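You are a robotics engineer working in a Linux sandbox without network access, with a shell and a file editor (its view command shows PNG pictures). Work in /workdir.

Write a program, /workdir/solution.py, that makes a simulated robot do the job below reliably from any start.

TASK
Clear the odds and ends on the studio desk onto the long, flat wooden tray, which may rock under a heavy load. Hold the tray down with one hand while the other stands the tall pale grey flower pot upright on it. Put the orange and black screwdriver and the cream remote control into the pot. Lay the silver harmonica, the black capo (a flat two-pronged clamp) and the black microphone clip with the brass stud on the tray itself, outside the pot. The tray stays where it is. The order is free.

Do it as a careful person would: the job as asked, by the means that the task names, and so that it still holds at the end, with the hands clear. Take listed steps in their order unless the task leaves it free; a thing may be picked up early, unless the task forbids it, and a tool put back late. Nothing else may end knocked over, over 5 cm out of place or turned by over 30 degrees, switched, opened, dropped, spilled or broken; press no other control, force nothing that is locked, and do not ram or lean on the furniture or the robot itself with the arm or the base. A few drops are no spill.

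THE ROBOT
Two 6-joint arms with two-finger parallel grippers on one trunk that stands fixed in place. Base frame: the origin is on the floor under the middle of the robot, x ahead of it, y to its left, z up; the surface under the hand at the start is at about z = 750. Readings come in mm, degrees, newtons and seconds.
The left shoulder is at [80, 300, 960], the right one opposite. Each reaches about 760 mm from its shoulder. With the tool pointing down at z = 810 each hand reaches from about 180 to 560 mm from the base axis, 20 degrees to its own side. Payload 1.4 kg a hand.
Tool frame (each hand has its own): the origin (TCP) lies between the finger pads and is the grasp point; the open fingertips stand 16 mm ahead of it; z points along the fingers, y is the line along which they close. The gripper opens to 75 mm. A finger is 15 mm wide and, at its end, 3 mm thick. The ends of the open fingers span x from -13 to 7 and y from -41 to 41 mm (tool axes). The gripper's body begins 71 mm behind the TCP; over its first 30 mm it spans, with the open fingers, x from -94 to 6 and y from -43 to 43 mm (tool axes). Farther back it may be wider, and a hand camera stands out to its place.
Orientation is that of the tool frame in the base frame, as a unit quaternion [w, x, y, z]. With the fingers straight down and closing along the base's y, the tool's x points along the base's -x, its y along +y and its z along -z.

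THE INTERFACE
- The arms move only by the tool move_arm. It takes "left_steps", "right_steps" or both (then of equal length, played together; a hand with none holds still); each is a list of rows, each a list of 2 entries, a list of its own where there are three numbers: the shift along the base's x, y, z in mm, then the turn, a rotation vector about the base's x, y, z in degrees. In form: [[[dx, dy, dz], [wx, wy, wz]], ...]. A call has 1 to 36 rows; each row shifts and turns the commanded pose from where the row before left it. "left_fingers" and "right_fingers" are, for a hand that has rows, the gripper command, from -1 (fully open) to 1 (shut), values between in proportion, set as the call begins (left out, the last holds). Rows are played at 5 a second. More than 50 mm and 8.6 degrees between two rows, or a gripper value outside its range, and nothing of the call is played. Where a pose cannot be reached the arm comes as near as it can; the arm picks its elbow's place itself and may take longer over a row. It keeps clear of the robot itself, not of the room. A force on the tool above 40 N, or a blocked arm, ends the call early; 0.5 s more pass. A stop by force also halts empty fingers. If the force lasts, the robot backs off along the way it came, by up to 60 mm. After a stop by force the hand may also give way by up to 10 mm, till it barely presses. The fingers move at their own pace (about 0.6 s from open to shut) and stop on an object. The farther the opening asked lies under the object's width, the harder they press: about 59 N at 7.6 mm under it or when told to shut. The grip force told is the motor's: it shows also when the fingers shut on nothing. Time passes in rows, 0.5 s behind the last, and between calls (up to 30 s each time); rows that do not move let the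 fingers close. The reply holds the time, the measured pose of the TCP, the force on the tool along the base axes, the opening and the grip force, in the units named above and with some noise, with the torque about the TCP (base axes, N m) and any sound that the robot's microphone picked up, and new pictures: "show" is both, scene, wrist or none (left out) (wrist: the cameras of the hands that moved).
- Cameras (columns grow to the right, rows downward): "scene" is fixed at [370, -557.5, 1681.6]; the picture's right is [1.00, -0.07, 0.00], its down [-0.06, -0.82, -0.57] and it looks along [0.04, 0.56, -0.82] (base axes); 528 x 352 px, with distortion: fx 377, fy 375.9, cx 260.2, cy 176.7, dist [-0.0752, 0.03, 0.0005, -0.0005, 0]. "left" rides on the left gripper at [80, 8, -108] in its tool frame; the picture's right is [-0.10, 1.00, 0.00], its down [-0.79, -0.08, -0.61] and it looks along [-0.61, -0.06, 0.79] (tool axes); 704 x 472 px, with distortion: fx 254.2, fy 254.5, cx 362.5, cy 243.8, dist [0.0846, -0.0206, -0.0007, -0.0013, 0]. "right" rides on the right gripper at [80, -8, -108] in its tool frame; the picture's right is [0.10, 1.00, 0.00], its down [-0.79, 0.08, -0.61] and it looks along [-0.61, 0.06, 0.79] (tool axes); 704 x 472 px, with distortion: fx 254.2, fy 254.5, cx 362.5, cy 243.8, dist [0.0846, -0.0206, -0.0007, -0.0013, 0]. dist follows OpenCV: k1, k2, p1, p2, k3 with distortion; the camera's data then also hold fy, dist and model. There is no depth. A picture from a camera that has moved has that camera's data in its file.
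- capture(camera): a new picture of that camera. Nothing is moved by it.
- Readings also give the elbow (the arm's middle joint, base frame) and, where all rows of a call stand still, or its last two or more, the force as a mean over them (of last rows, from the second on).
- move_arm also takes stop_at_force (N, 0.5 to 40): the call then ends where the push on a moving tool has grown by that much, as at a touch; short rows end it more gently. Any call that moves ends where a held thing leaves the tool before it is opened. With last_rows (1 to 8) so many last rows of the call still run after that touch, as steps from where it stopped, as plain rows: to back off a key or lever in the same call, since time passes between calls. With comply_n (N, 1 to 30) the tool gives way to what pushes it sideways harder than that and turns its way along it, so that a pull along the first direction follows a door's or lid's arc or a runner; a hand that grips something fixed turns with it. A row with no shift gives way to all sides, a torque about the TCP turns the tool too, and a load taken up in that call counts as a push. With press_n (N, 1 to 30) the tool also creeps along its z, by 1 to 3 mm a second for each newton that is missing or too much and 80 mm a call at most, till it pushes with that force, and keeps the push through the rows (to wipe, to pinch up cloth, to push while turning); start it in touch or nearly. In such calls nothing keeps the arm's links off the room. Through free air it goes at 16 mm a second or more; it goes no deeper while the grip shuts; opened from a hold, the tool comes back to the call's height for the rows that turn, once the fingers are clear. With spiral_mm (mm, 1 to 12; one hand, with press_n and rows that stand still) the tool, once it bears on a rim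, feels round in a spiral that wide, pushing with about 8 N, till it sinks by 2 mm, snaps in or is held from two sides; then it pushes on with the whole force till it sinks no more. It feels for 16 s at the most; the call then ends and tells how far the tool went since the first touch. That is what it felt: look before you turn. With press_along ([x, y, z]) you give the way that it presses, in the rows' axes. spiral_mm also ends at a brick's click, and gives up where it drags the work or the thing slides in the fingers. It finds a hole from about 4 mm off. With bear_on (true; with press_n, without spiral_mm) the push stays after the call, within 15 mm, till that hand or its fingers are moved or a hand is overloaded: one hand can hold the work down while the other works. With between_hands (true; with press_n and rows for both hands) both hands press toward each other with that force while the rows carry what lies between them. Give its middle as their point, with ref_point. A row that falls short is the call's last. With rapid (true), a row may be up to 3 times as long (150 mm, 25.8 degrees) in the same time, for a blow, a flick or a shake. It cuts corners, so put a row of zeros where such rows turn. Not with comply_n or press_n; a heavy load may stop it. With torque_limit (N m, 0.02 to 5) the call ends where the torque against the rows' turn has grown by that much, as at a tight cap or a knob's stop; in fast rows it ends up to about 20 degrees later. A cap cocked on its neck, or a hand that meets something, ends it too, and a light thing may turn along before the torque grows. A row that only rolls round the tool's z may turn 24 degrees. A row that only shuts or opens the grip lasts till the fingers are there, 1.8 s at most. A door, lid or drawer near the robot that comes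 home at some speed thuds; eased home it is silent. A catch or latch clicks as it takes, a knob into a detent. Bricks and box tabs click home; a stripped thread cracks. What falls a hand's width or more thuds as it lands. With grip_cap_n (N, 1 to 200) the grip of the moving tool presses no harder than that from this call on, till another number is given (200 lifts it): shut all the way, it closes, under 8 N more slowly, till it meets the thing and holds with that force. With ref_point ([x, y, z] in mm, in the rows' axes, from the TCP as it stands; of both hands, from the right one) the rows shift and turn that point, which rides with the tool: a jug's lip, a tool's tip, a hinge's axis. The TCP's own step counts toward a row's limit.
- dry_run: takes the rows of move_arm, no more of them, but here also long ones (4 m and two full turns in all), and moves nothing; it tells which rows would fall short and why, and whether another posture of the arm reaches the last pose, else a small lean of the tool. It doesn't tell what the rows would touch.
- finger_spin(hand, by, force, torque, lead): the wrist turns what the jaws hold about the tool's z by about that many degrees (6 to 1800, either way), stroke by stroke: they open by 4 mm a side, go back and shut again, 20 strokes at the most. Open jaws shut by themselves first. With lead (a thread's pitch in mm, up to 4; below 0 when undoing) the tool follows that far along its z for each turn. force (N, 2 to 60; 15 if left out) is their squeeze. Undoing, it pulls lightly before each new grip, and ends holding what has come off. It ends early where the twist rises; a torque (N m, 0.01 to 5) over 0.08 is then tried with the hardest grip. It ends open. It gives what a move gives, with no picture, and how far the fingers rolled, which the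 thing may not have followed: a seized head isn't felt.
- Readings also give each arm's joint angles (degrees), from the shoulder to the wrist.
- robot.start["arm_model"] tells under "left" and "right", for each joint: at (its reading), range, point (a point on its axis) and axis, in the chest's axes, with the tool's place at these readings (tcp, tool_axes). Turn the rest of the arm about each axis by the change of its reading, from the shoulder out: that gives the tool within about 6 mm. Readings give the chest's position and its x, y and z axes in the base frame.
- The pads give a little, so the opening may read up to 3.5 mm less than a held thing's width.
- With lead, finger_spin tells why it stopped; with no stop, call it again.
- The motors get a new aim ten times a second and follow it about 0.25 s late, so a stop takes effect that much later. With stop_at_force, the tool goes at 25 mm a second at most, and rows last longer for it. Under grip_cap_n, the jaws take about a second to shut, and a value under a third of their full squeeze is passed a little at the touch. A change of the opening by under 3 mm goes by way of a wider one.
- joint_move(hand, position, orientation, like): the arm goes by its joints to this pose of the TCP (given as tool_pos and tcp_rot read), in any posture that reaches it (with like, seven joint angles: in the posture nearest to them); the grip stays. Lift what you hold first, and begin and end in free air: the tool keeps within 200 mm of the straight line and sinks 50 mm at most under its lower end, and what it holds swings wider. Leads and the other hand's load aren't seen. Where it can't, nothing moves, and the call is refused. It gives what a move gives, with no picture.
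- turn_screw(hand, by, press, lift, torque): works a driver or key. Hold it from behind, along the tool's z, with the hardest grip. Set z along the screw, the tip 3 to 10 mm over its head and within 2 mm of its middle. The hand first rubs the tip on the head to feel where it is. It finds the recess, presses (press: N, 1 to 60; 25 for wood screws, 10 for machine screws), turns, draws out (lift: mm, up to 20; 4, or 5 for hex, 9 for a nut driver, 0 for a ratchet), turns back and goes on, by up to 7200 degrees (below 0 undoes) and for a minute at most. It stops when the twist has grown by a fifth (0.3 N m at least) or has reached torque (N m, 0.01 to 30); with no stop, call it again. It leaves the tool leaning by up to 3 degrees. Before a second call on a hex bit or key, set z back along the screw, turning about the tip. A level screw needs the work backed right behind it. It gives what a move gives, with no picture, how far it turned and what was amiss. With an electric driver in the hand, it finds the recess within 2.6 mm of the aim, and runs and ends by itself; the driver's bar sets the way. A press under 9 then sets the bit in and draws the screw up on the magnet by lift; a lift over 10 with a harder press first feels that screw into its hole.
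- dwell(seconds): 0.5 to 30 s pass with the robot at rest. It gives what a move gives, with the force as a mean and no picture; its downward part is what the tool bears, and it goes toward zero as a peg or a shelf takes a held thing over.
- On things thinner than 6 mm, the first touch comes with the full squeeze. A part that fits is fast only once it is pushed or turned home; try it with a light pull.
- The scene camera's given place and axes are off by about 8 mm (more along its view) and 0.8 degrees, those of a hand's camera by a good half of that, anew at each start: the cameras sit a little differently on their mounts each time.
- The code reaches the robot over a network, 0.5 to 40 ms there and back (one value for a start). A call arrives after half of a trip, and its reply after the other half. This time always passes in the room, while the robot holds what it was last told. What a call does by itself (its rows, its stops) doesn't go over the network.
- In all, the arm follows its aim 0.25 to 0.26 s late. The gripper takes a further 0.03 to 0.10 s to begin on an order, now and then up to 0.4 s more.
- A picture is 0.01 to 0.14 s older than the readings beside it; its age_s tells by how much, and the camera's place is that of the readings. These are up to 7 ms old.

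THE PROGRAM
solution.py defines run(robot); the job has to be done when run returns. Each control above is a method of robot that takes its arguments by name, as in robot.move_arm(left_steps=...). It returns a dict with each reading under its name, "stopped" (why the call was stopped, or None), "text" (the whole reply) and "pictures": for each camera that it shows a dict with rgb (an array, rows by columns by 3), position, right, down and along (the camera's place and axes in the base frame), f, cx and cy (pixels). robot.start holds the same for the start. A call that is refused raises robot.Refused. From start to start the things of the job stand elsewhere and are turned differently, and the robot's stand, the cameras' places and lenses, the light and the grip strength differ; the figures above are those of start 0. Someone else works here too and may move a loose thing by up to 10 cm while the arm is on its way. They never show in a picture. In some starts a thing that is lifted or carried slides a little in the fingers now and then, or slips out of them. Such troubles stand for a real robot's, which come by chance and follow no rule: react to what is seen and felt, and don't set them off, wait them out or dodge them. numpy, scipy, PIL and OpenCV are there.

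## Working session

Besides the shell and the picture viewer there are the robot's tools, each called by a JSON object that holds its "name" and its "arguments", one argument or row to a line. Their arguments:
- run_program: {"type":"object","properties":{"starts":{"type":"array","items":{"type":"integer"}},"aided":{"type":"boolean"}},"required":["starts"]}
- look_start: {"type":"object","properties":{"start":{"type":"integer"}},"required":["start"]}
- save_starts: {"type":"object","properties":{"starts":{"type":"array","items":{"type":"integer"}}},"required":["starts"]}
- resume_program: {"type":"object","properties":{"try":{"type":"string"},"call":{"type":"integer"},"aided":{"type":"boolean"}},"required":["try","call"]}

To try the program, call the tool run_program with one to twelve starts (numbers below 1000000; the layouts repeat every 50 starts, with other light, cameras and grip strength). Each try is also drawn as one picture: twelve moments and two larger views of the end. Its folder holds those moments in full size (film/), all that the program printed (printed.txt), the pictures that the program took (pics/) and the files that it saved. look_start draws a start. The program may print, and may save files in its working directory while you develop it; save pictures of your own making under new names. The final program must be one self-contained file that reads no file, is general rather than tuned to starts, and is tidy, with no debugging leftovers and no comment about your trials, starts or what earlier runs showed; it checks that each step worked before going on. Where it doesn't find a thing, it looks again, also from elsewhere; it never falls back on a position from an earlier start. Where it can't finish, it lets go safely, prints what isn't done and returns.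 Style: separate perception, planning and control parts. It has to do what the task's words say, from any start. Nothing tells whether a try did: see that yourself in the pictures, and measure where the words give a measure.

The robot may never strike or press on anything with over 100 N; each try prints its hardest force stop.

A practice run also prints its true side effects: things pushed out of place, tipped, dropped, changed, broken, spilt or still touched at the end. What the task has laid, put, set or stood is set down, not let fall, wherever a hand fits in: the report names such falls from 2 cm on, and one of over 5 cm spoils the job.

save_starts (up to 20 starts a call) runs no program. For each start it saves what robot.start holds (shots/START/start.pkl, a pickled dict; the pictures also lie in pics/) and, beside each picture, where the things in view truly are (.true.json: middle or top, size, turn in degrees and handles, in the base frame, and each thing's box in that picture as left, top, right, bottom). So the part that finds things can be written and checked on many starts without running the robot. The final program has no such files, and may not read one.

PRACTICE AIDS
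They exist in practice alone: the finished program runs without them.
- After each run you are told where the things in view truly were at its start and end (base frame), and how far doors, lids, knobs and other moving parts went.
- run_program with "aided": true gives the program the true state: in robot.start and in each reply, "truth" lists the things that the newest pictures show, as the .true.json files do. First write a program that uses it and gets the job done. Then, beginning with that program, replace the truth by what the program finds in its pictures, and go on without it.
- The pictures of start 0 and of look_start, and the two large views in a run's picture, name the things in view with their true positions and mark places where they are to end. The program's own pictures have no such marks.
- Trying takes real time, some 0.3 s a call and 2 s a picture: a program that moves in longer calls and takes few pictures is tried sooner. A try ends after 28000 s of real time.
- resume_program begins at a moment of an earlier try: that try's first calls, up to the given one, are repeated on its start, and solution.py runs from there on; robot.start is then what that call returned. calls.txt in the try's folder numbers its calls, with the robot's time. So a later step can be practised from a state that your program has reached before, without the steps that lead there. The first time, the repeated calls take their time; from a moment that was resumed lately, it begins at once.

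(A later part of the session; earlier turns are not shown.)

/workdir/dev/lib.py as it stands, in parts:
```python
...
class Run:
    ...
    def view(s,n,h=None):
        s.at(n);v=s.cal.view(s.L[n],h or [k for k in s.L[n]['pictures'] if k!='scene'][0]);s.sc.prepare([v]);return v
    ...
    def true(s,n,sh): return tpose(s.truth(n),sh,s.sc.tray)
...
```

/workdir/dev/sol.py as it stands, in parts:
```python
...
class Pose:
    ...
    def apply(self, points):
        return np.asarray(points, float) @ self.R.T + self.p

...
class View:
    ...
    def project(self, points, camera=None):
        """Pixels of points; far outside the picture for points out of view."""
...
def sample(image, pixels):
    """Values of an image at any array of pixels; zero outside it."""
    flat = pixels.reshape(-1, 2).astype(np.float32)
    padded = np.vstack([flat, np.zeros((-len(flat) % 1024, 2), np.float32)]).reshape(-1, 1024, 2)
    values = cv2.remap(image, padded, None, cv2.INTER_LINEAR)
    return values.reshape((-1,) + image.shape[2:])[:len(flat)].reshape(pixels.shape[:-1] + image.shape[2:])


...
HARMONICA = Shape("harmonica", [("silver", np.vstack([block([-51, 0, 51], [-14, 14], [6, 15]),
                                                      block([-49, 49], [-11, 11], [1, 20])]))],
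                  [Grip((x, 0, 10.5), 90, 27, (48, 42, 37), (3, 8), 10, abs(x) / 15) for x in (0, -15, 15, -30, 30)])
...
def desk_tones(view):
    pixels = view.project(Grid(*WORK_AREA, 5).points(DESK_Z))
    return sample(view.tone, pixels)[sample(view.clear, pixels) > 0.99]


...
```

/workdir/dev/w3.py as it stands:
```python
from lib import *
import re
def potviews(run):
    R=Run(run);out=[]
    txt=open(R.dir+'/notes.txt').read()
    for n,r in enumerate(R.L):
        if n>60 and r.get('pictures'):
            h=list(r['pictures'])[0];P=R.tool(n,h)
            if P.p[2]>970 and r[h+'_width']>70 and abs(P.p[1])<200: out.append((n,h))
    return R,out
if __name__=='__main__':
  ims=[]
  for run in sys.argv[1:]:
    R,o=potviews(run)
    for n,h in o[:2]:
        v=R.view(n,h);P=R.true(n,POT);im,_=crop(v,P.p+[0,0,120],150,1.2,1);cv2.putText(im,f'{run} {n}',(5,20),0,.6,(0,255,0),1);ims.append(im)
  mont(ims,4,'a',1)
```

```bash
cd /workdir && cat src/e_control.py
```

```text
# =============================================================================
# Control
# =============================================================================

class Arms:
    """Moves the hands through true poses, making up for the joints' friction and for their sag under a load."""

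    FRICTION_LAG = np.array([0.2, 0.55, 0.32, 0.25, 0.2, 0.25])
    STIFFNESS = np.array([1400, 1400, 1400, 175, 175, 175])    # N mm per degree
    ROWS_PER_CALL = 34
    STILL = [[0, 0, 0], [0, 0, 0]]

    def __init__(self, robot, calibration):
        self.robot, self.calibration = robot, calibration
        self.reply = robot.start
        self.lead = {hand: np.zeros(6) for hand in HANDS}
        self.weight = {hand: 0.0 for hand in HANDS}
        self.load_centre = {hand: np.zeros(3) for hand in HANDS}

    def pose(self, hand):
        return self.calibration.arms[hand].true_pose(read_pose(self.reply, hand), read_angles(self.reply, hand))

    def opening(self, hand):
        return self.reply[hand + "_width"]

    def holding(self, hand):
        return self.opening(hand) > 2 and self.reply[hand + "_grasp_force"] > 15

    def bearing_down(self, hand):
        return bool(self.reply.get(hand + "_still pressing with"))

    def view(self, hand):
        """A picture from where the hand stands."""
        if hand not in (self.reply.get("pictures") or ()):
            self.play({hand: [self.STILL]}, show="wrist")
        return self.calibration.view(self.reply, hand)

    def rows(self, hand, waypoints, step, weight):
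        """Rows through the waypoints, on which the hand gradually takes up or gives up its load's weight."""
        arm = self.calibration.arms[hand]
        path = interpolate([read_pose(self.reply, hand)] + arm.readings_for(waypoints), step, min(6.5, step / 2))
        angles, _ = arm.chain.solve(path)
        leads = [self.lead[hand]]
        for change in np.diff(angles, axis=0):
            leads.append(np.clip(leads[-1] + 2.3 * change, -self.FRICTION_LAG, self.FRICTION_LAG))
        weights = np.linspace(self.weight[hand], self.weight[hand] if weight is None else weight, len(path))
        p, R, points, axes = arm.chain.forward(angles)
        levers = (axes * np.cross((p + R @ self.load_centre[hand])[:, None] - points, UP)).sum(2)
        aims = [arm.chain.pose(q + extra) @ arm.chain.pose(q).inverse() @ pose
                for q, extra, pose in zip(angles, leads + weights[:, None] * levers / self.STIFFNESS, path)]
        aims = interpolate(aims, 48, 8.3)
        self.lead[hand], self.weight[hand] = leads[-1], weights[-1]
        return [[(b.p - a.p).tolist(), turn_vector(b.R @ a.R.T).tolist()] for a, b in zip(aims, aims[1:])]

    def play(self, rows, show="none", **options):
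        """Plays rows for one hand or both.  A stop is a trouble, unless a touch was asked for."""
        count = max(len(own) for own in rows.values())
        for first in range(0, count, self.ROWS_PER_CALL):
            last = min(count, first + self.ROWS_PER_CALL)
            rest = [self.STILL] * 2 if last == count and show != "none" else []
            steps = {hand + "_steps": (own + [self.STILL] * count)[first:last] + rest for hand, own in rows.items()}
            self.reply = self.robot.move_arm(**steps, **options, show=show if rest else "none")
            log(self, rows, options)  #DBG
            for hand in HANDS:
                self.weight[hand] *= self.holding(hand)
            if self.reply["stopped"] and "stop_at_force" in options:
                return
            if self.reply["stopped"]:
                raise Trouble(f"a move was stopped ({self.reply['stopped']})")

    def move_both(self, poses, **options):
        self.play({hand: self.rows(hand, [pose], 35, None) for hand, pose in poses.items()}, **options)

    def move(self, hand, waypoints, step=35, weight=None, **options):
        self.play({hand: self.rows(hand, waypoints, step, weight)}, **options)
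        note("      err", self.pose(hand).p - waypoints[-1].p, round(self.pose(hand).gap(waypoints[-1])[1], 1))  #DBG

    def settle(self, hand, pose, within, **options):
        """Moves to a pose, and tries again if the hand is left short of it."""
        for _ in range(3):
            if self.pose(hand).gap(pose)[0] > within:
                self.move(hand, [pose], 8, **options)

    def lower(self, hand, pose):
        """Lowers the hand through a pose until it lags behind its aim: it, or what it holds, then rests on something."""
        self.move(hand, [pose], 1 if self.weight[hand] else 3, weight=0)
        for depth in range(0, 21, 4):
            if self.pose(hand).p[2] > pose.p[2] - depth + (3 if depth else 5):
                return
            self.play({hand: [[[0, 0, -2], [0, 0, 0]]] * 2})
        raise Trouble(f"the {hand} hand met nothing where it should have come to rest")

    def set_opening(self, hand, opening):
        if abs(self.opening(hand) - opening) > 1.5:
            self.play({hand: [self.STILL] * 5}, **{hand + "_fingers": 1 - 2 * opening / FULL_OPENING})

    def bear_down(self, hand, force):
        self.play({hand: [self.STILL] * 5}, press_n=force, press_along=[0, 0, -1], bear_on=True)


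# Places and angles (yaw, lean about x, lean about y) from which the left hand looks the desk over.
SURVEY = [((370, 290, 975), (0, 0, 0)), ((440, 300, 985), (-50, -10, -10)), ((530, 270, 990), (0, 0, -25)),
          ((520, 130, 990), (-25, -10, -25)), ((470, 140, 990), (45, 0, -15)), ((390, 130, 985), (0, 0, -8))]
# Places to look at for a missing thing: from its last place, and from the tray's middle.
NEAR_TOUR = [(0, 0), (0, 90), (0, -90)]
DESK_TOUR = [(-20, 300), (120, 250), (120, 50), (-20, 100), (-20, -130), (130, -170), (-20, -330)]
ORDER = (*FOR_TRAY, POT, *FOR_POT)
POT_WEIGHT, HOLD_FORCE = 6.5, 6.0
LAST_LOOK, LIFT = 40.0, 47.0
ROUNDS, TRIES = 2, 4


@dataclass
class Load:
    """A thing in a hand, and the pose that it was taken from."""
    shape: Shape
    grasp: Grasp
    origin: Pose


class Worker:
    """Does the job thing by thing, and checks each step by sight or by feel."""

    def __init__(self, robot):
        self.mishaps = (Trouble, robot.Refused)
        self.calibration = Calibration(robot.start)
        self.arms = Arms(robot, self.calibration)
        self.scene = self.planner = self.pot_place = self.load = None
        self.finished = set()
        self.failed_grasps = []

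    # ---- getting about

    def travel(self, hand, goal, step=35, **options):
        arms, load = self.arms, ()
        if self.load and self.load.grasp.hand == hand:
            load = self.load.grasp.on_thing.local(self.load.shape.points)
        elif arms.pose(hand).p[2] < DESK_Z + HOVER:
            arms.settle(hand, arms.pose(hand).shifted(HOVER * UP), 15)
        room = self.planner.room(hand, self.scene.poses, other_pose=arms.pose(OTHER[hand]))
        for _ in range(3):
            route = room.route(arms.pose(hand), goal, arms.opening(hand), load)
            if route:
                arms.move(hand, route, step, **options)
                return
            note("NO ROUTE")  #DBG
            arms.move(hand, [arms.pose(hand).shifted(30 * UP)], 8)
        raise Trouble(f"there is no free way for the {hand} hand")

    def park(self, hand):
        if self.arms.pose(hand).gap(RESTS[hand])[0] > 25:
            self.travel(hand, RESTS[hand])
        self.arms.set_opening(hand, FULL_OPENING)

    def clear_hands(self):
        for hand in HANDS:
            self.park(hand)

    # ---- looking

    def glance(self):
        return [self.arms.view(hand) for hand in HANDS]

    def overview(self):
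        """Views of the whole desk, from well above all that stands on it."""
        views = self.glance()
        for i, (place, angles) in enumerate(SURVEY):
            mirrored = np.multiply(SURVEY[-i], [(1, -1, 1), (-1, -1, 1)])
            self.arms.move_both({"left": tool_pose(place, *angles), "right": tool_pose(mirrored[0], *mirrored[1])},
                                show="wrist")
            views += self.glance()
        self.arms.move_both(RESTS, show="wrist")
        return views + self.glance()

    def survey(self):
        self.scene = Scene(self.calibration, self.overview())
        self.planner = Planner(self.scene)
        self.locate(POT)
        self.scene.follow(self.glance())
        for shape in self.scene.lost.copy():
            self.search(shape)
        self.pot_place = self.planner.pot_place({shape: pose for shape, pose in self.scene.poses.items()
                                                 if shape not in FOR_TRAY})

    def look_at(self, xy):
        """Views of a place: one, or none if no hand gets there."""
        viewpoint = self.planner.viewpoint(xy)
        if not viewpoint:
            return []
        hand, pose = viewpoint
        self.park(OTHER[hand])
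        self.travel(hand, pose)
        self.arms.set_opening(hand, FULL_OPENING)
        return [self.arms.view(hand)]

    def search(self, shape):
        """Looks for a thing round its last place, then all over the desk; tells whether it was found."""
        note("search", shape.name)  #DBG
        scene = self.scene
        if shape is POT:
            self.clear_hands()
            if POT not in scene.poses or not scene.find(POT, self.glance(), around(scene.poses[POT].p)):
                scene.take_in(self.overview())
            return POT not in scene.lost
        tours = [scene.poses[shape].p[:2] + NEAR_TOUR] if shape in scene.poses else []
        for tour in tours + [scene.tray.p[:2] + DESK_TOUR]:
            views = []
            for xy in tour:
                views += self.look_at(xy)
                if views and scene.find(shape, views, around(xy)):
                    return True
        return False

    def locate(self, shape):
        if shape in self.scene.lost and not self.search(shape):
            raise Trouble(f"the {shape.name} is nowhere to be seen")

    def still_there(self, shape, views):
        """Whether the views show a thing and its neighbours where they were; if not, the scene is put right.

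        The first view is the close one.
        """
        before = self.scene.poses[shape]
        moved = self.scene.follow(views)
        return self.scene.check(shape, views[:1]) and not moved and max(before.gap(self.scene.poses[shape])) < 8

    def confirm_on_tray(self, shape, views):
        """Counts a thing as finished if these views, or else a second look, show it on the tray."""
        self.finished.discard(shape)
        if not (self.scene.check(shape, views) and self.scene.on_tray(shape)
                or self.search(shape) and self.scene.on_tray(shape)):
            raise Trouble(f"the {shape.name} is not to be seen wholly on the tray")
        self.finished.add(shape)

    def seen_in_pot(self, shape):
        if any(self.scene.shows_in_pot(shape, view) for view in self.look_at(self.scene.poses[POT].p[:2])):
            self.finished.add(shape)
        return shape in self.finished

    # ---- handling one thing

    def approach(self, shape):
        """Brings an open hand over a thing, following it if it has been moved; returns the plan for it."""
        def surcharge(grasp):
            return sum(1 + (failed.hand == grasp.hand) for failed in self.failed_grasps if failed.grip is grasp.grip)

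        for _ in range(5):
            self.locate(shape)
            plan = self.planner.transfer(shape, self.scene.poses, self.pot_place, surcharge)
            planned(self, shape, plan)  #DBG
            if not plan:
                self.scene.lost.add(shape)
                raise Trouble(f"no hand can take the {shape.name} from where it seems to be")
            _, grasp, delivery = plan
            self.park(OTHER[grasp.hand])
            self.arms.set_opening(grasp.hand, grasp.opening)
            self.travel(grasp.hand, grasp.pose(self.scene.poses[shape], HOVER), show="wrist")
            views = [self.arms.view(hand) for hand in (grasp.hand, OTHER[grasp.hand])]
            self.scene.learn_from(views[0])
            if self.still_there(shape, views):
                return grasp, delivery
        raise Trouble(f"the {shape.name} does not stay in one place")

    def grip(self, shape, grasp):
        arms, hand = self.arms, grasp.hand
        arms.move(hand, [grasp.pose(self.scene.poses[shape], LAST_LOOK)], 8, show="wrist")
        if not self.still_there(shape, [arms.view(hand)]):
            raise Trouble(f"something was moved as the hand reached for the {shape.name}")
        pose = self.scene.poses[shape]
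        arms.move(hand, [grasp.pose(pose, 26)], 6)
        arms.move(hand, [grasp.pose(pose, 12)], 5)
        arms.move(hand, [grasp.pose(pose, -1)], 4)
        self.failed_grasps.append(grasp)
        if arms.pose(hand).p[2] > grasp.pose(pose).p[2] + 6.5:
            raise Trouble(f"the fingers did not get down beside the {shape.name}")
        arms.set_opening(hand, 0)
        width = arms.opening(hand)
        if not arms.holding(hand) or abs(width - grasp.grip.width) > 5:
            arms.set_opening(hand, grasp.opening)
            raise Trouble(f"the fingers closed to {width:.0f} mm on the {shape.name}, not to {grasp.grip.width:.0f}")
        self.failed_grasps.pop()
        self.load = Load(shape, grasp, self.scene.poses.pop(shape))

    def check_grip(self):
        if not self.arms.holding(self.load.grasp.hand):
            raise Trouble(f"the {self.load.shape.name} slipped out of the fingers")

    def carry(self, delivery):
        arms, grasp, heavy = self.arms, self.load.grasp, self.load.shape is POT
        if heavy:
            arms.load_centre[grasp.hand] = grasp.on_thing.local(0.45 * POT_HEIGHT * UP)
            arms.move(grasp.hand, [arms.pose(grasp.hand)] * 5, weight=POT_WEIGHT)
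        arms.move(grasp.hand, [grasp.pose(self.load.origin, LIFT)], 7)
        self.check_grip()
        peek(self)  #DBG
        self.travel(grasp.hand, delivery.above, 10 if heavy else 35)
        arms.settle(grasp.hand, delivery.above, 8)
        self.check_grip()

    def give_up_load(self):
        load, self.load = self.load, None
        self.scene.expect(load.shape, self.arms.pose(load.grasp.hand) @ load.grasp.on_thing.inverse())

    def let_go(self, delivery):
        grasp = self.load.grasp
        self.check_grip()
        peek(self)  #DBG
        self.give_up_load()
        self.arms.set_opening(grasp.hand, grasp.release_opening)
        self.arms.move(grasp.hand, [delivery.clear], 10)

    def set_down(self, delivery):
        hand = self.load.grasp.hand
        self.arms.move(hand, [delivery.release.shifted(15 * UP)], 6)
        self.arms.lower(hand, delivery.release)
        self.let_go(delivery)

    def hold_tray(self, hand, carrier_pose):
        pose = self.planner.tray_hold(hand, carrier_pose, self.pot_place)
        self.arms.set_opening(hand, HOLD_OPENING)
        self.travel(hand, pose.shifted(HOVER * UP))
        self.arms.move(hand, [pose.shifted(12 * UP)], 8)
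        self.arms.lower(hand, pose)
        if self.arms.pose(hand).p[2] > pose.p[2] + 8:
            raise Trouble("something lies where the tray is to be held")
        self.arms.bear_down(hand, HOLD_FORCE)

    # ---- the steps of the job

    def lay_on_tray(self, shape):
        grasp, delivery = self.approach(shape)
        self.grip(shape, grasp)
        self.carry(delivery)
        self.set_down(delivery)
        self.confirm_on_tray(shape, [self.arms.view(grasp.hand)])

    def stand_pot_on_tray(self):
        self.pot_place = self.planner.pot_place(self.scene.poses)
        grasp, delivery = self.approach(POT)
        helper = OTHER[grasp.hand]
        self.hold_tray(helper, delivery.release)
        self.grip(POT, grasp)
        self.carry(delivery)
        if not self.arms.bearing_down(helper):
            self.arms.bear_down(helper, HOLD_FORCE)
        self.set_down(delivery)
        self.confirm_on_tray(POT, self.look_at(self.pot_place[:2]) + self.glance())
        self.scene.shows_in_pot(REMOTE, self.look_at(self.pot_place[:2])[0])  #DBG

    def put_in_pot(self, shape):
        if shape in self.scene.in_pot and self.seen_in_pot(shape):
            return
        self.pot_place = np.r_[self.scene.poses[POT].p[:2], DESK_Z + TRAY_BED]
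        grasp, delivery = self.approach(shape)
        self.grip(shape, grasp)
        self.carry(delivery)
        self.scene.follow([self.arms.view(OTHER[grasp.hand])])
        if np.linalg.norm(self.scene.poses[POT].p - self.pot_place) > 15:
            raise Trouble("the flower pot has been moved")
        self.arms.move(grasp.hand, [delivery.release.shifted(min(50, delivery.rise) * UP)], 12)
        self.arms.settle(grasp.hand, delivery.release, 6, stop_at_force=7)
        self.let_go(delivery)
        if not self.seen_in_pot(shape):
            raise Trouble(f"the {shape.name} is not to be seen in the pot")

    def clear_away(self, shape):
        self.locate(POT)
        self.scene.follow(self.glance())
        if shape in FOR_TRAY:
            self.lay_on_tray(shape)
        elif shape is POT:
            self.stand_pot_on_tray()
        elif POT in self.finished:
            self.put_in_pot(shape)

    def review(self):
        """Looks whether all that was put on the tray is still there."""
        views = []
        for shape in (POT, *FOR_TRAY):
            if shape in self.finished:
                pose = self.scene.poses[shape]
                self.scene.prepare(views)
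                views = [view for view in views if shows_well(view, shape, pose)] or self.look_at(pose.p[:2])
                self.confirm_on_tray(shape, views or self.glance())

    # ---- when something goes wrong

    def attempt(self, step, *arguments):
        """Runs a step and tells whether it went through."""
        try:
            step(*arguments)
        except self.mishaps as trouble:
            print(f"Trouble: {trouble}.")
            note("TROUBLE", trouble)  #DBG
            return False
        return True

    def unload(self):
        """Puts what a hand holds back where it came from, or notes where it has fallen."""
        grasp = self.load.grasp
        if self.arms.holding(grasp.hand):
            back = Delivery(grasp.pose(self.load.origin), LIFT, 0)
            self.travel(grasp.hand, back.above, 12)
            self.set_down(back)
        else:
            self.give_up_load()
            self.arms.move(grasp.hand, [self.arms.pose(grasp.hand).shifted(40 * UP)], 10)

    def recover(self):
        """Empties the hands and takes them away; tells whether it is safe to go on."""
        for _ in range(3):
            if self.load:
                self.attempt(self.unload)
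        return not self.load and self.attempt(self.clear_hands) and self.attempt(self.locate, POT)

    def work(self):
        if not (self.attempt(self.survey) or self.attempt(self.survey)):
            return
        for _ in range(ROUNDS):
            for shape, _ in itertools.product(ORDER, range(TRIES)):
                if shape not in self.finished and not self.attempt(self.clear_away, shape) and not self.recover():
                    return
            if self.attempt(self.review) and self.finished == set(ORDER):
                break
        self.attempt(self.clear_hands)


def run(robot):
    worker = Worker(robot)
    worker.work()
    undone = [shape.name for shape in ORDER if shape not in worker.finished]
    print("Not done: " + ", ".join(undone) + "." if undone else "Everything is on the tray.")
```

```bash
cd /workdir && cat dev/dbg.txt dev/lib.py dev/w6.py dev/w4.py s.sh n.sh; cat runs/014_start7/printed.txt | tail; ls runs/014_start7 runs/014_start8
```

```text
import pickle, time, traceback
np.set_printoptions(precision=1, suppress=True, linewidth=200)
LOG, NOTES, TRUTH, ERRS = [], [], {}, []
TN = {"tray": "keyboard tray", "screwdriver": "cross screwdriver"}
def note(*a):
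    NOTES.append(" ".join(str(x) for x in a))
def log(arms, rows, options):
    L = arms.reply
    if not LOG:
        TRUTH.update({t["name"]: dict(t, n=0) for t in arms.robot.start.get("truth", [])})
    LOG.append(L)
    ERRS.append({h: arms.calibration.arms[h].errors.copy() for h in HANDS})
    if L.get("pictures"):
        TRUTH.update({t["name"]: dict(t, n=len(LOG)) for t in L.get("truth", [])})
    for h in rows:
        P = arms.pose(h)
        note(f"  #{len(LOG)} t{L['time_s']:.0f} {h[0]} n{len(rows[h])}", {k[-7:]: np.round(np.array(v, float), 2).tolist() for k, v in options.items()} or "", P.p, "F", L.get(h + "_mean force") or L[h + "_ft_force"], "w", L[h + "_width"], L[h + "_grasp_force"], "pic" if L.get("pictures") else "", (L["stopped"] or "")[:110], *[f"{k}={v}" for k, v in L.items() if "sound" in k or "heard" in k or "pressing" in k])
def true_of(scene, shape):
    t, y = TRUTH.get(TN.get(shape.name, shape.name)), TRUTH.get("keyboard tray")
    if not t:
        return None, None
    M = scene.tray @ flat_pose(*y["centre"][:2], 750, y["yaw"]).inverse()
    return M @ flat_pose(*t["centre"][:2], t["foot_top_z"][0], t["yaw"] + 90 * (shape.name == REMOTE.name)), t
def seen(scene, shape, pose, match):
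    P, t = true_of(scene, shape)
    note("   seen", shape.name, pose.p, round(pose.yaw), f"q{match:.2f}", *(["off", pose.p - P.p, round((pose.yaw - P.yaw + 90) % 180 - 90), "tilt", t["tilt"], "@", t["n"]] if P else []))
def planned(w, shape, plan):
    if not plan:
        return note("PLAN", shape.name, "none")
    c, g, d = plan
    P, E = g.pose(w.scene.poses[shape]), d.release @ g.on_thing.inverse()
    note(f"PLAN {shape.name} c{c:.1f} {g.hand} grip{shape.grips.index(g.grip)} op{g.opening:.0f}", P.p, "z", P.R[:, 2].round(2).tolist(), "->", w.scene.tray.local(E.p).round(), d.release.p, d.release.R[:, 2].round(2).tolist())
def peek(w):
    if not TRUTH:
        return
    shape, g = w.load.shape, w.load.grasp
    w.arms.view(g.hand)
    P, t = true_of(w.scene, shape)
    E = w.arms.pose(g.hand) @ g.on_thing.inverse()
    note("   peek true-model", np.r_[P.p[:2], t["centre"][2]] - E.apply(shape.height / 2 * UP), "yaw", round((P.yaw - E.yaw + 90) % 180 - 90), "tilt", t["tilt"], round(np.degrees(np.arccos(E.R[2, 2]))), "foot", t["foot_top_z"][0], round(E.apply(shape.points)[:, 2].min()), "@", t["n"])
def dump(robot, w):
    note(traceback.format_exc()[-1500:], "cpu", round(time.process_time()))
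    open("notes.txt", "w").write("\n".join(NOTES) + "\n")
    sc = w.scene
    extra = dict(mounts={h: (a.finger_mount.p, a.finger_mount.R) for h, a in w.calibration.arms.items()}, errs=ERRS)
    if sc:
        extra.update(tray=(sc.tray.p, sc.tray.R), edge=(sc.front_edge.p, sc.front_edge.R), desk=sc.palette.desk, gear=sc.gear_distances()[0].astype(np.float32), lead=sc.gear_distances()[1].astype(np.float32))
    pickle.dump(dict(log=[robot.start] + LOG, **extra), open("log.pkl", "wb"))

_work = Worker.work
def work(self):
    try:
        _work(self)
    finally:
        dump(self.arms.robot, self)
Worker.work = work
import glob,pickle,sys,time
import numpy as np, cv2
np.set_printoptions(precision=2,suppress=True,linewidth=200)
sys.path.insert(0,'/workdir'); sys.path.insert(0,'/workdir/dev')
src=''.join(open(f).read() for f in sorted(glob.glob('/workdir/src/*.py')))
import os
if not os.path.exists('/workdir/dev/sol.py') or open('/workdir/dev/sol.py').read()!=src: open('/workdir/dev/sol.py','w').write(src)
from sol import *
import sol
from cam import mont
def drawbox(im,v,t,col=(0,255,0)):
    P0=flat_pose(*t['centre'],t['yaw']);h=np.array(t['size'])/2
    for ax in range(3):
        for a in (-1,1):
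            for b in (-1,1):
                P=np.zeros((40,3));P[:,ax]=np.linspace(-1,1,40);P[:,(ax+1)%3]=a;P[:,(ax+2)%3]=b
                uv=v.project(P0.apply(P*h)); uv=uv[uv[:,0]>-900]
                if len(uv)>1: cv2.polylines(im,[np.int32(uv*16)],False,col,1,cv2.LINE_AA,4)
def loadlog(run):
    D=pickle.load(open(glob.glob('/workdir/runs/'+run+'*')[0]+'/log.pkl','rb'))
    return D['log'] if isinstance(D,dict) else [r for t,r in D]
def truthof(run):
    import re,json
    s=int(re.search(r'start(\d+)',glob.glob('/workdir/runs/'+run+'*')[0]).group(1))%50; T={}
    for c in ['scene','left','right']:
        for t in json.load(open(f'/workdir/shots/{s}/pics/000_{c}.true.json'))['things']: T[t['name']]=t
    return T
def loadcal(run):
    return pickle.load(open(glob.glob('/workdir/runs/'+run+'*')[0]+'/cal.pkl','rb'))
def truepose(T,name,tray):
    t=T['keyboard tray'];M=tray@flat_pose(*t['centre'][:2],750,t['yaw']).inverse();t=T[name]
    return M@flat_pose(*t['centre'][:2],t['foot_top_z'][0],t['yaw'])
def orthoim(v,P,z,hx,hy,res=.25):
    g=Grid((-hx,-hy),(hx,hy),res); im=sample(v.rgb,v.project(P.apply(g.points(z)))).transpose(1,0,2)[::-1].copy()
    im=np.uint8(255*(im/255.)**.7)
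    for x in range(-100,101,10):
        for y in range(-100,101,10): cv2.circle(im,(int((x+hx)/res),int((hy-y)/res)),2 if x==0 or y==0 else 1,(0,255,0),-1)
    return im
TN={TRAY:'keyboard tray',POT:'flower pot',SCREWDRIVER:'cross screwdriver',REMOTE:'remote control',HARMONICA:'harmonica',CLIP:'microphone clip',CAPO:'capo'}
def tpose(T,sh,tray):
    return truepose(T,TN[sh],tray)@flat_pose(0,0,0,90*(sh is REMOTE))
sol.note=lambda *a:print(*a)
sol.seen=lambda sc,sh,P,q:None
def slim(sc):
    for v in sc.survey+sc.close_ups: v.colours=None
    return sc
class Run:
    def __init__(s,run):
        s.dir=glob.glob('/workdir/runs/'+run+'*')[0];D=s.D=pickle.load(open(s.dir+'/log.pkl','rb'));s.L=D['log'];s.cal=Calibration(s.L[0])
        for h in HANDS: s.cal.arms[h].finger_mount=Pose(*D['mounts'][h])
        sc=s.sc=Scene.__new__(Scene);sc.calibration=s.cal;sc.tray=Pose(*D['tray']);sc.front_edge=Pose(*D['edge']);sc.palette=Palette.__new__(Palette);sc.palette.desk=D['desk']
        sc.grid=Grid(*WORK_AREA,2);sc.gear=D['gear'],D['lead'];sc.poses={};sc.lost=set();sc.in_pot=set();sc.sightings=[]
    def at(s,n):
        for h in HANDS: s.cal.arms[h].errors=s.D['errs'][min(max(n,8),len(s.D['errs'])-1)][h]
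    def view(s,n,h=None):
        s.at(n);v=s.cal.view(s.L[n],h or [k for k in s.L[n]['pictures'] if k!='scene'][0]);s.sc.prepare([v]);return v
    def tool(s,n,h):
        s.at(n);return s.cal.arms[h].true_pose(read_pose(s.L[n],h),read_angles(s.L[n],h))
    def truth(s,n):
        T={}
        for r in s.L[:n+1]:
            if r.get('pictures'): T.update({t['name']:t for t in r.get('truth',[])})
        return T
    def true(s,n,sh): return tpose(s.truth(n),sh,s.sc.tray)
def outline(im,v,sh,P,col=(0,255,0),k=1,o=(0,0)):
    for _,pts in sh.parts:
        uv=v.project(P.apply(pts));uv=(uv[uv[:,0]>-900]-o+.5)*k-.5
        if len(uv)>2: cv2.polylines(im,[cv2.convexHull(np.int32(uv*16))],True,col,1,cv2.LINE_AA,4)
def crop(v,p,half=60,k=4,g=.55):
    c=np.int32(v.project(np.array([p],float))[0]);o=np.clip(c-half,0,np.array([704,472])-2*half)
    im=cv2.resize(v.rgb[o[1]:o[1]+2*half,o[0]:o[0]+2*half],None,fx=k,fy=k,interpolation=cv2.INTER_CUBIC)
    return np.uint8(255*(im/255.)**g),o
from lib import *
def mapim(R,lo,hi,k=2,poses=None):
    sc=R.sc;g=Grid(lo,hi,1/k);pts=g.points(752);tot=np.zeros(g.shape+(3,));W=np.full(g.shape,1e-6)
    for n in range(8):
        for h in HANDS:
            R.at(n);v=R.cal.view(R.L[n],h);px=v.project(pts);w=sample(v.clear,px)*sharpness(v,pts)**6;tot+=w[...,None]*sample(v.rgb,px);W+=w
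    im=np.uint8(tot/W[...,None])
    for d,c in zip(sc.gear[::-1],((0,128,255),(255,0,0))):
        cv2.drawContours(im,cv2.findContours(np.uint8(sc.grid.lookup(d,pts)<0),cv2.RETR_LIST,cv2.CHAIN_APPROX_NONE)[0],-1,c,1)
    for sh,P in (poses or {}).items():
        cv2.drawContours(im,cv2.findContours(np.uint8(footprint(sh,P,g)>0),cv2.RETR_LIST,cv2.CHAIN_APPROX_NONE)[0],-1,(0,255,0),1)
    return im[::-1,::-1].copy()
if __name__=='__main__':
    R=Run(sys.argv[1]);n=int(sys.argv[2]);c=R.true(n,[s for s in TN if s.name[:4]==sys.argv[3]][0]).p[:2]
    mont([mapim(R,c-(90,130),c+(90,130),2.6,{s:R.true(n,s) for s in TN})]+[cv2.resize(R.view(int(a)).rgb,(676,468)) for a in sys.argv[4:]],2,'a',1)
from lib import *
import re
N={s.name[:4]:s for s in TN}
def sights(run):
    """(call, hand, shape, pose, q) of each close check"""
    R=Run(run);out=[];n=0
    for l in open(R.dir+'/notes.txt'):
        m=re.match(r'\s*#(\d+) t\d+ (\w).*pic',l)
        if m: n=int(m[1]);h={'l':'left','r':'right'}[m[2]]
        m=re.match(r'\s*seen (\w{4}).*? \[(.*?)\] (-?\d+) q([\d.]+)',l)
        if m and n>9: out.append((n,h,N[m[1]],flat_pose(*map(float,m[2].split()),int(m[3])),float(m[4])))
    return R,out
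def panel(R,n,h,sh,P,q,label=''):
    v=R.view(n,h);d=np.linalg.norm(v.camera.p-P.p);half=int(np.clip(254*(sh.radius+22)/d,30,200));k=170/half
    im,o=crop(v,P.p+[0,0,8],half,k,.7);a=im.copy();outline(a,v,sh,P,(0,255,0),k,o)
    T=R.true(n,sh)
    if abs((T.yaw-P.yaw+180)%360-180)>90: T=T@flat_pose(0,0,0,180)
    outline(a,v,sh,T,(255,0,255),k,o)
    cols=list(dict.fromkeys(c for c,_ in sh.parts))
    c=np.dstack([v.colours[cols[0]],v.colours['wood'],v.colours[cols[-1]]])*v.of_desk[...,None]
    c=cv2.resize(np.uint8(255*c[o[1]:o[1]+2*half,o[0]:o[0]+2*half]),a.shape[:2])
    cv2.putText(a,f'{label} {n} q{q}',(3,15),0,.5,(255,255,0),1);return [cv2.resize(x,(340,340)) for x in (a,c)]
if __name__=='__main__':
    ims=[]
    for a in sys.argv[1:]:
        run,name,*idx=a.split(':');R,S=sights(run);S=[s for s in S if s[2] is N[name]]
        for i in idx: ims+=panel(R,*S[int(i)],run)
    mont(ims,4,'a',1)
# compact summary of a run's notes
for d in /workdir/runs/$1*; do echo "== $(basename $d)"; python - "$d" <<'P'
import sys,re
out=''
for l in open(sys.argv[1]+'/notes.txt'):
    l=re.sub(' +',' ',l.strip()).replace('[ ','[').replace('np.float64','')
    m=re.match(r'seen (\w{4}).*? \[(.*?)\] (-?\d+) q([\d.]+)(?: off \[(.*?)\] (-?\d+) tilt (\d+))?',l)
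    if m:
        out+=f' {m[1]}:{m[4][1:]}'
        if m[5]:
            o=[float(x) for x in m[5].split()]
            if max(map(abs,o[:2]))>3.5: out+=f'({o[0]:.0f},{o[1]:.0f})'
            if int(m[7])>1: out+=f't{m[7]}'
    elif l.startswith('PLAN'):
        m=re.match(r'PLAN (\w{4}).*? c([\d.]+) (\w)\w+ grip(\d+) op(\d+).*?z (\[.*?\]) -> (\[.*?\])',l)
        out+='\n '+(f'{m[1]} c{m[2]} {m[3]}{m[4]}/{m[5]} z{m[6]} ->{m[7]}'.replace(', ',' ').replace('. ',' ').replace('0.','.') if m else l)
    elif l.startswith('peek'):
        m=re.match(r'peek true-model \[(.*?)\] yaw (-?\d+) tilt (\d+) (\d+)',l);o=[round(float(x)) for x in m[1].split()]
        if max(map(abs,o))>5 or abs(int(m[3])-int(m[4]))>3: out+=f' PK{o}t{int(m[3])-int(m[4])}'.replace(', ',',')
    elif l.startswith(('TROUBLE','search','NO ROUTE','inpot','pot place','Traceback')) or 'Error' in l: out+=' <'+l[:90]+'>'
    elif l.startswith('#') and ('stopped' in l or 'sound' in l or 'heard' in l): out+=' <'+l.split()[0]+' '+re.sub(r'.*?(stopped|sound|heard)',r'\1',l,count=1)[:100]+'>'
print(out)
P
done
# usage: n.sh run [from-pattern] [to-pattern]
cut -c1-200 /workdir/runs/$1*/notes.txt | sed 's/ \+/ /g; s/\[ /[/g; s/np.float64//g' | awk '/^ err/{printf "%s", $0; next}{printf "\n%s", $0}' | sed -n "/${2:-PLAN}/,/${3:-NEVER}/p"
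Trouble: a move was stopped (stopped in row 8 (right hand): the held thing left the tool; the commanded pose is now the measured one).
runs/014_start7:
pics
printed.txt
solution.py

runs/014_start8:
pics
printed.txt
solution.py
```

```bash
cd /workdir && ls runs/014_start7/pics | wc -l; ls runs/014_start8/pics | wc -l; ls runs/014_start3/pics | wc -l; ls -la runs/014_start*/printed.txt; cat runs/014_start8/printed.txt; free -m; cat dev/ed.py; sh s.sh 014_start10 | cut -c1-1500; python dev/w6.py 014_start10 9 harm
```

```text
84
82
138
-rw-r--r-- 1 agent agent 691 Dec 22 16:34 runs/014_start10/printed.txt
-rw-r--r-- 1 agent agent  27 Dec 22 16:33 runs/014_start3/printed.txt
-rw-r--r-- 1 agent agent  27 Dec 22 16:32 runs/014_start6/printed.txt
-rw-r--r-- 1 agent agent 135 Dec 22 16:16 runs/014_start7/printed.txt
-rw-r--r-- 1 agent agent   0 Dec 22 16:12 runs/014_start8/printed.txt
-rw-r--r-- 1 agent agent 161 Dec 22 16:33 runs/014_start9/printed.txt
               total        used        free      shared  buff/cache   available
Mem:            3984         333        3596          13         277        3651
Swap:              0           0           0
def sub(f,*pairs):
    f={'a':'a_base','s':'a_shapes','b':'b_calib','c':'c_perception','d':'d_planning','e':'e_control'}.get(f,f)
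    f=f if '/' in f else '/workdir/src/'+f+'.py'
    s=open(f).read()
    for a,b in zip(pairs[::2],pairs[1::2]):
        if isinstance(a,tuple):
            i=s.index(a[0]);j=s.index(a[1],i) if a[1] else len(s);s=s[:i]+b+s[j:]
        else:
            assert s.count(a)==1,(f,a,s.count(a))
            s=s.replace(a,b)
    open(f,'w').write(s)
== 014_start10
 flow:.74 scre:.79 remo:.90 harm:.60(5,1) capo:.76 micr:.75 <pot place 30.0 53 [1, 8, 1]>
 PLAN harmonica none <TROUBLE no hand can take the harmonica from where it seems to be> <search harmonica> harm:.58(4,1)
 PLAN harmonica none <TROUBLE no hand can take the harmonica from where it seems to be> <search harmonica> harm:.55(4,1)
 PLAN harmonica none <TROUBLE no hand can take the harmonica from where it seems to be> <search harmonica> harm:.56(4,2)
 PLAN harmonica none <TROUBLE no hand can take the harmonica from where it seems to be>
 micr c2.9 l1/73 z[.0 .0 -1.0] ->[-170 -1 8.] micr:.96 micr:.94 <#31 stopped in row 7 (left hand): the held thing left the tool; the commanded pose is now the measured o> <TROUBLE a move was stopped (stopped in row 7 (left hand): the held thing left the tool; th> <search microphone clip> micr:.82
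 micr c3.0 l1/73 z[.0 .0 -1.0] ->[-170 -1 8.] micr:.92 micr:.94 micr:.79
 capo c6.9 r0/75 z[.64 -.01 -.77] ->[160 -1 8.] capo:.75 capo:.73 capo:.84 <pot place 30.0 32 [1, 8, 1]>
 flow c.7 r8/40 z[.23 .45 -.86] ->[30 15 8.] flow:.80 flow:.79 PK[-2,-6,3]t2 flow:.84 <inpot 0.0000 0.0037>
 remo c7.8 r0/54 z[-.01 -.17 -.98] ->[41 18 97.] remo:.05 remo:.05 <inpot 0.0000 0.0612>
 scre c.8 l0/54 z[.06 -.35 -.94] ->[53 34 118.] scre:.00 scre:.01 PK[-18,8,6]t-18 <inpot 0.0671 0.1528> flow:.88 micr:.89 capo:.83 <search harmonica> harm:.52
 PLAN harmonica none <TROUBLE no hand can take the harmonica from where it seems to be> <search harmonica> harm:.53
 PLAN harmonica none <TROUBLE no hand can take the harmonica from where it seems to be> <search harmonica> harm:.54
 PLAN harmonica none <TROUBLE no hand can take the harmonica from where it seems to be> <search harmonica> harm:.53
 PLAN harmonica none <TROUBLE no hand can take the harmonica from where it seems to be> flow:.89 micr:.89 capo:.83
```

View /workdir/pics/a.png

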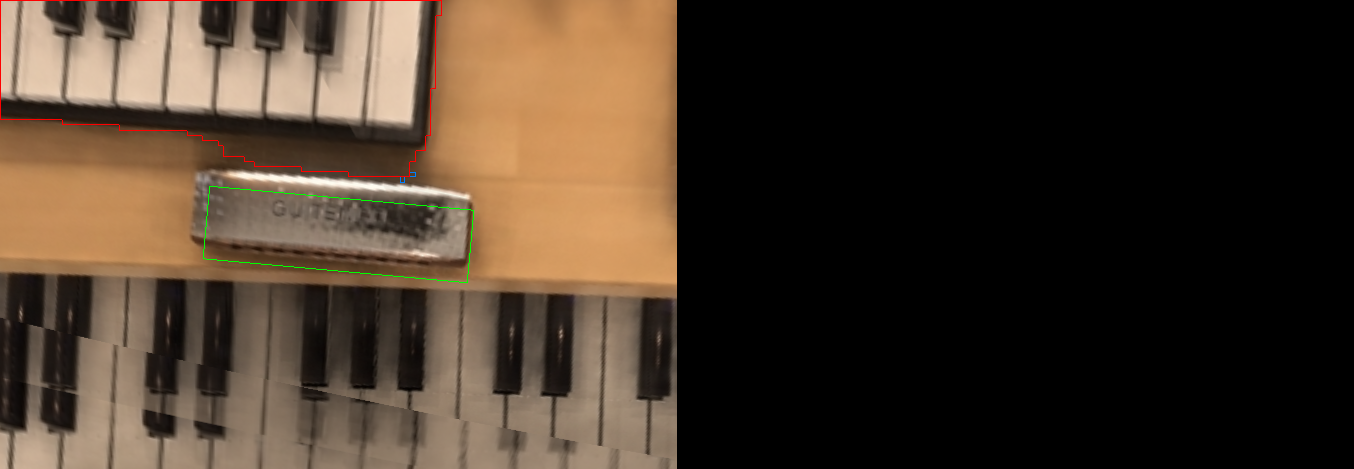

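```bash
cd /workdir && cat dev/cam.py | head -30; python dev/w4.py 014_start10:harm:0:1:3:5
```

```text
import numpy as np, cv2, pickle
from scipy.spatial.transform import Rotation as Ro
np.set_printoptions(precision=2,suppress=True,linewidth=200)
class Cam:
    def __init__(s,p):
        s.rgb=np.asarray(p['rgb']); s.pos=np.array(p['position'],float)
        s.R=Ro.from_matrix(np.array([p['right'],p['down'],p['along']]).T).as_matrix()
        s.K=np.array([[p['f'],0,p['cx']],[0,p['fy'],p['cy']],[0,0,1.]]); s.d=np.array(p['dist'],float)
    def proj(s,P):
        q=(np.asarray(P,float)-s.pos)@s.R; z=np.maximum(q[...,2],1e-3); x=q[...,0]/z;y=q[...,1]/z
        r2=x*x+y*y;k1,k2,p1,p2,k3=s.d; bad=(r2>3.2)|(q[...,2]<1); r2=np.minimum(r2,3.2);g=1+k1*r2+k2*r2*r2
        u=(x*g+2*p1*x*y+p2*(r2+2*x*x))*s.K[0,0]+s.K[0,2]; v=(y*g+p1*(r2+2*y*y)+2*p2*x*y)*s.K[1,1]+s.K[1,2]
        uv=np.stack([u,v],-1); uv[bad]=-999; return uv
    def ray(s,uv):
        n=cv2.undistortPointsIter(np.asarray(uv,float).reshape(-1,1,2),s.K,s.d,None,None,(3,40,1e-6)).reshape(-1,2)
        r=np.c_[n,np.ones(len(n))]@s.R.T; return r/np.linalg.norm(r,axis=1)[:,None]
    def plane(s,uv,z):
        r=s.ray(uv); return s.pos+r*((z-s.pos[2])/r[:,2])[:,None]
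    def ortho(s,x0,x1,y0,y1,z,res=1.):
        X,Y=np.meshgrid(np.arange(x0,x1,res),np.arange(y0,y1,res),indexing='ij')
        uv=s.proj(np.stack([X,Y,np.full(X.shape,z)],-1)).astype(np.float32)
        return cv2.remap(s.rgb,uv[...,0],uv[...,1],cv2.INTER_LINEAR)
def mont(ims,cols,name,scale=1):
    h=max(i.shape[0] for i in ims);w=max(i.shape[1] for i in ims);rows=-(-len(ims)//cols)
    W=np.zeros((rows*h,cols*w,3),np.uint8)
    for k,i in enumerate(ims):
        if i.ndim==2: i=np.dstack([i]*3)
        W[k//cols*h:k//cols*h+i.shape[0],k%cols*w:k%cols*w+i.shape[1]]=i
    if scale!=1: W=cv2.resize(W,None,fx=scale,fy=scale,interpolation=cv2.INTER_AREA if scale<1 else cv2.INTER_CUBIC)
    cv2.imwrite('/workdir/pics/'+name+'.png',W[...,::-1])
```

View /workdir/pics/a.png

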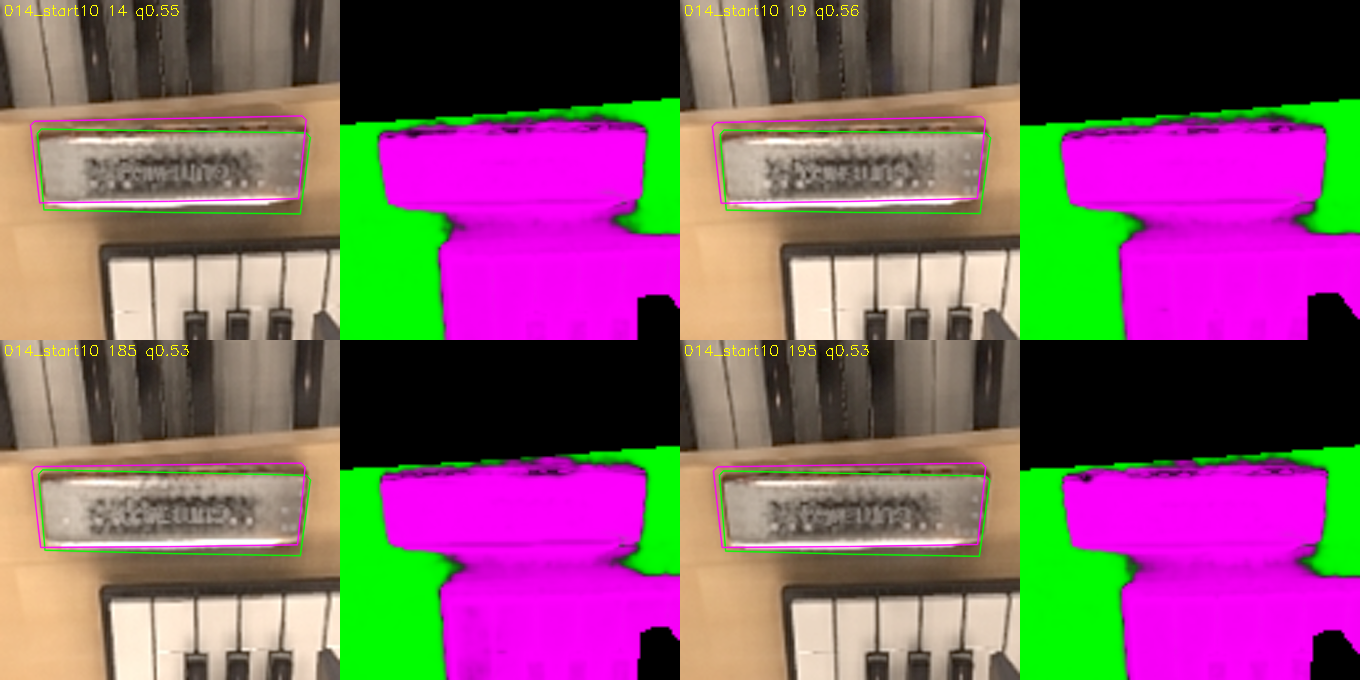

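```bash
cd /workdir && cat > dev/t1.py <<'E'
from lib import *
R=Run('014_start10')
for n in (14,185):
    v=R.view(n);P=R.true(n,HARMONICA)
    desk=R.sc.palette.desk[v.hand].copy();t=desk_tones(v);t=t[(abs(t-desk)<(0.7,.08,.08)).all(1)];desk[0]=np.median(t[:,0]);print(desk,P.yaw)
    for y in range(-36,37,3):
        px=v.project(P.apply([[10,y,0 if abs(y)>14 else 15]]))
        print(y,sample(v.tone,px)[0]-desk,sample(v.rgb,px)[0])
E
python dev/t1.py
```

```text
[ 4.91  0.75 -0.11] -95.19213772765603
-36 [-1.7  -0.43  0.16] [18 13 11]
-33 [-1.55 -0.44  0.16] [24 18 15]
-30 [-1.45 -0.45  0.11] [27 22 18]
-27 [-1.45 -0.4   0.17] [29 22 18]
-24 [-1.45 -0.34  0.14] [30 22 17]
-21 [-1.35 -0.01  0.02] [35 21 10]
-18 [-0.26 -0.16  0.06] [135 101  71]
-15 [-0.51 -0.06  0.03] [105  76  49]
-12 [-0.85 -0.06  0.1 ] [66 43 26]
-9 [ 0.33 -0.5   0.11] [232 207 183]
-6 [-0.04 -0.5   0.11] [132 115  99]
-3 [-0.32 -0.5   0.12] [108  94  83]
0 [-0.98 -0.42  0.09] [45 37 29]
3 [-0.46 -0.54  0.11] [86 76 67]
6 [-0.61 -0.53  0.11] [74 65 57]
9 [-0.84 -0.47  0.12] [58 48 41]
12 [-0.17 -0.53  0.11] [115 101  89]
15 [-0.41 -0.49  0.11] [95 82 71]
18 [ 0.49 -0.67  0.11] [236 229 219]
21 [-0.34 -0.47  0.13] [81 66 55]
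24 [-0.9  -0.19  0.07] [65 48 33]
27 [-0.82 -0.13  0.05] [74 54 36]
30 [-0.9  -0.07  0.03] [69 49 31]
33 [-0.93 -0.08  0.05] [67 47 30]
36 [-1.29 -0.19  0.09] [40 28 19]
[ 5.02  0.75 -0.11] -95.19213772765603
-36 [-1.51 -0.41  0.13] [29 22 17]
-33 [-1.24 -0.49  0.16] [44 36 32]
-30 [-1.17 -0.47  0.14] [45 37 32]
-27 [-1.27 -0.42  0.15] [41 33 27]
-24 [-1.29 -0.31  0.12] [44 33 25]
-21 [-0.44 -0.2   0.06] [127  98  71]
-18 [-0.19 -0.15  0.07] [165 123  87]
-15 [-0.65  0.01  0.03] [103  71  43]
-12 [-0.37 -0.38  0.14] [126 104  88]
-9 [ 0.1  -0.52  0.12] [174 152 134]
-6 [-0.18 -0.5   0.11] [141 123 108]
-3 [-0.6  -0.49  0.11] [85 74 64]
0 [-0.45 -0.55  0.11] [99 89 79]
3 [-0.61 -0.52  0.12] [77 67 59]
6 [-0.74 -0.49  0.09] [69 60 50]
9 [-0.5  -0.5   0.09] [100  88  75]
12 [ 0.24 -0.69  0.11] [195 190 185]
15 [-0.06 -0.6   0.11] [136 124 112]
18 [ 0.36 -0.71  0.12] [234 230 227]
21 [-0.83 -0.25  0.08] [75 57 40]
24 [-0.83 -0.15  0.05] [80 60 40]
27 [-0.82 -0.1   0.07] [84 60 40]
30 [-0.9  -0.06  0.03] [78 55 34]
33 [-1.05 -0.15  0.07] [65 47 32]
36 [-1.36 -0.35  0.13] [41 32 26]
```

```bash
cd /workdir && cat dev/ev1.py dev/ev2.py; grep -n "colours\[" src/*.py; time python dev/ev1.py 012,013,014 capo harm micr 2>&1 | tail -40
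```

```text
from w4 import *
sol.note=lambda *a:None
def cases(runs,shapes):
    for run in runs:
        R,S=sights(run);done=set()
        for n,h,sh,P,q in S:
            if sh in shapes and (n,sh) not in done and TN[sh] in {t['name'] for t in R.L[n]['truth']}:
                done.add((n,sh));T=R.true(n,sh)
                if abs((T.yaw-P.yaw+180)%360-180)>90: T=T@flat_pose(0,0,0,180)
                R.sc.poses={s:R.true(n,s) for s in TN if s is not TRAY};R.sc.poses[POT]=Pose(R.sc.poses[POT].p)
                v=R.view(n,h)
                if np.linalg.norm(v.camera.p-T.p)<320 and (sh is POT or visibility(v,sh,T)>.5): yield run,n,R,v,sh,T
if __name__=='__main__':
  runs=[os.path.basename(d) for p in sys.argv[1].split(',') for d in sorted(glob.glob('/workdir/runs/'+p+'*'))]
  res={}
  for run,n,R,v,sh,T in cases(runs,[N[a] for a in sys.argv[2:]]):
    P,q=fit_thing(sh,T,[v]);e=T.local(P.p)
    res.setdefault(sh.name,[]).append((run[:3]+'/'+run[9:],n,q,e[0],e[1],(P.yaw-T.yaw+180)%360-180))
  for k,r in res.items():
    a=np.array([x[2:] for x in r]);print(k,len(r),'mean',a.mean(0),'sd',a.std(0),'min',a.min(0),'max',a.max(0))
    print('   worst',[(x[0],x[1],round(float(x[2]),2)) for x in sorted(r,key=lambda x:x[2])[:4]],[(x[0],x[1],round(x[3]),round(x[4])) for x in sorted(r,key=lambda x:-np.hypot(*x[3:5]))[:4]])
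from w3 import *
sol.note=lambda *a:None
for p in sys.argv[1].split(','):
  for d in sorted(glob.glob('/workdir/runs/'+p+'*')):
    R,o=potviews(os.path.basename(d));out=os.path.basename(d)
    for n,h in o:
        R.sc.poses={POT:Pose(R.true(n,POT).p)};v=R.view(n,h);P,q=R.sc.fit_in_place(POT,[v],2)
        out+=f' | {n} q{q:.2f} '+' '.join(f'{1000*x:.1f}' for x in pot_contents(v,P))
    print(out)
src/c_perception.py:58:        view.colours["wood"] = wood / everything
src/c_perception.py:60:        view.colours["pale"] = pale / (pale + odds["desk"] + odds["black"] + ANY_COLOUR)
src/c_perception.py:61:        view.colours["smooth"] = view.colours["pale"] / (1 + (roughness / 0.04) ** 4)
src/c_perception.py:117:            sums[colour] += weight * sample(view.colours[colour], pixels)
src/c_perception.py:170:        self.maps = np.array([self.weight * sample(view.colours[colour], pixels) for colour in colours])
src/c_perception.py:220:        total, seen = total + (clear * sample(view.colours["smooth"], pixels)).sum(1), seen + clear.sum(1)
src/c_perception.py:240:        edge = sample(view.colours["pale"], pixels[:, 1]) * step ** 2 / (step ** 2 + 0.1 ** 2)
src/c_perception.py:264:    return [(inside * values).sum() / (inside.sum() + 1) for values in (view.colours["orange"] > 0.5, edges * bare)]
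Traceback (most recent call last):
  File "/workdir/dev/ev1.py", line 16, in <module>
    for run,n,R,v,sh,T in cases(runs,[N[a] for a in sys.argv[2:]]):
                          ~~~~~^^^^^^^^^^^^^^^^^^^^^^^^^^^^^^^^^^^
  File "/workdir/dev/ev1.py", line 5, in cases
    R,S=sights(run);done=set()
        ~~~~~~^^^^^
  File "/workdir/dev/w4.py", line 6, in sights
    R=Run(run);out=[];n=0
  File "/workdir/dev/lib.py", line 49, in __init__
    s.dir=glob.glob('/workdir/runs/'+run+'*')[0];D=s.D=pickle.load(open(s.dir+'/log.pkl','rb'));s.L=D['log'];s.cal=Calibration(s.L[0])
                                                                   ~~~~^^^^^^^^^^^^^^^^^^^^^^^
FileNotFoundError: [Errno 2] No such file or directory: '/workdir/runs/014_start7/log.pkl'
real	0m12.516s
user	0m11.303s
sys	0m0.541s
```

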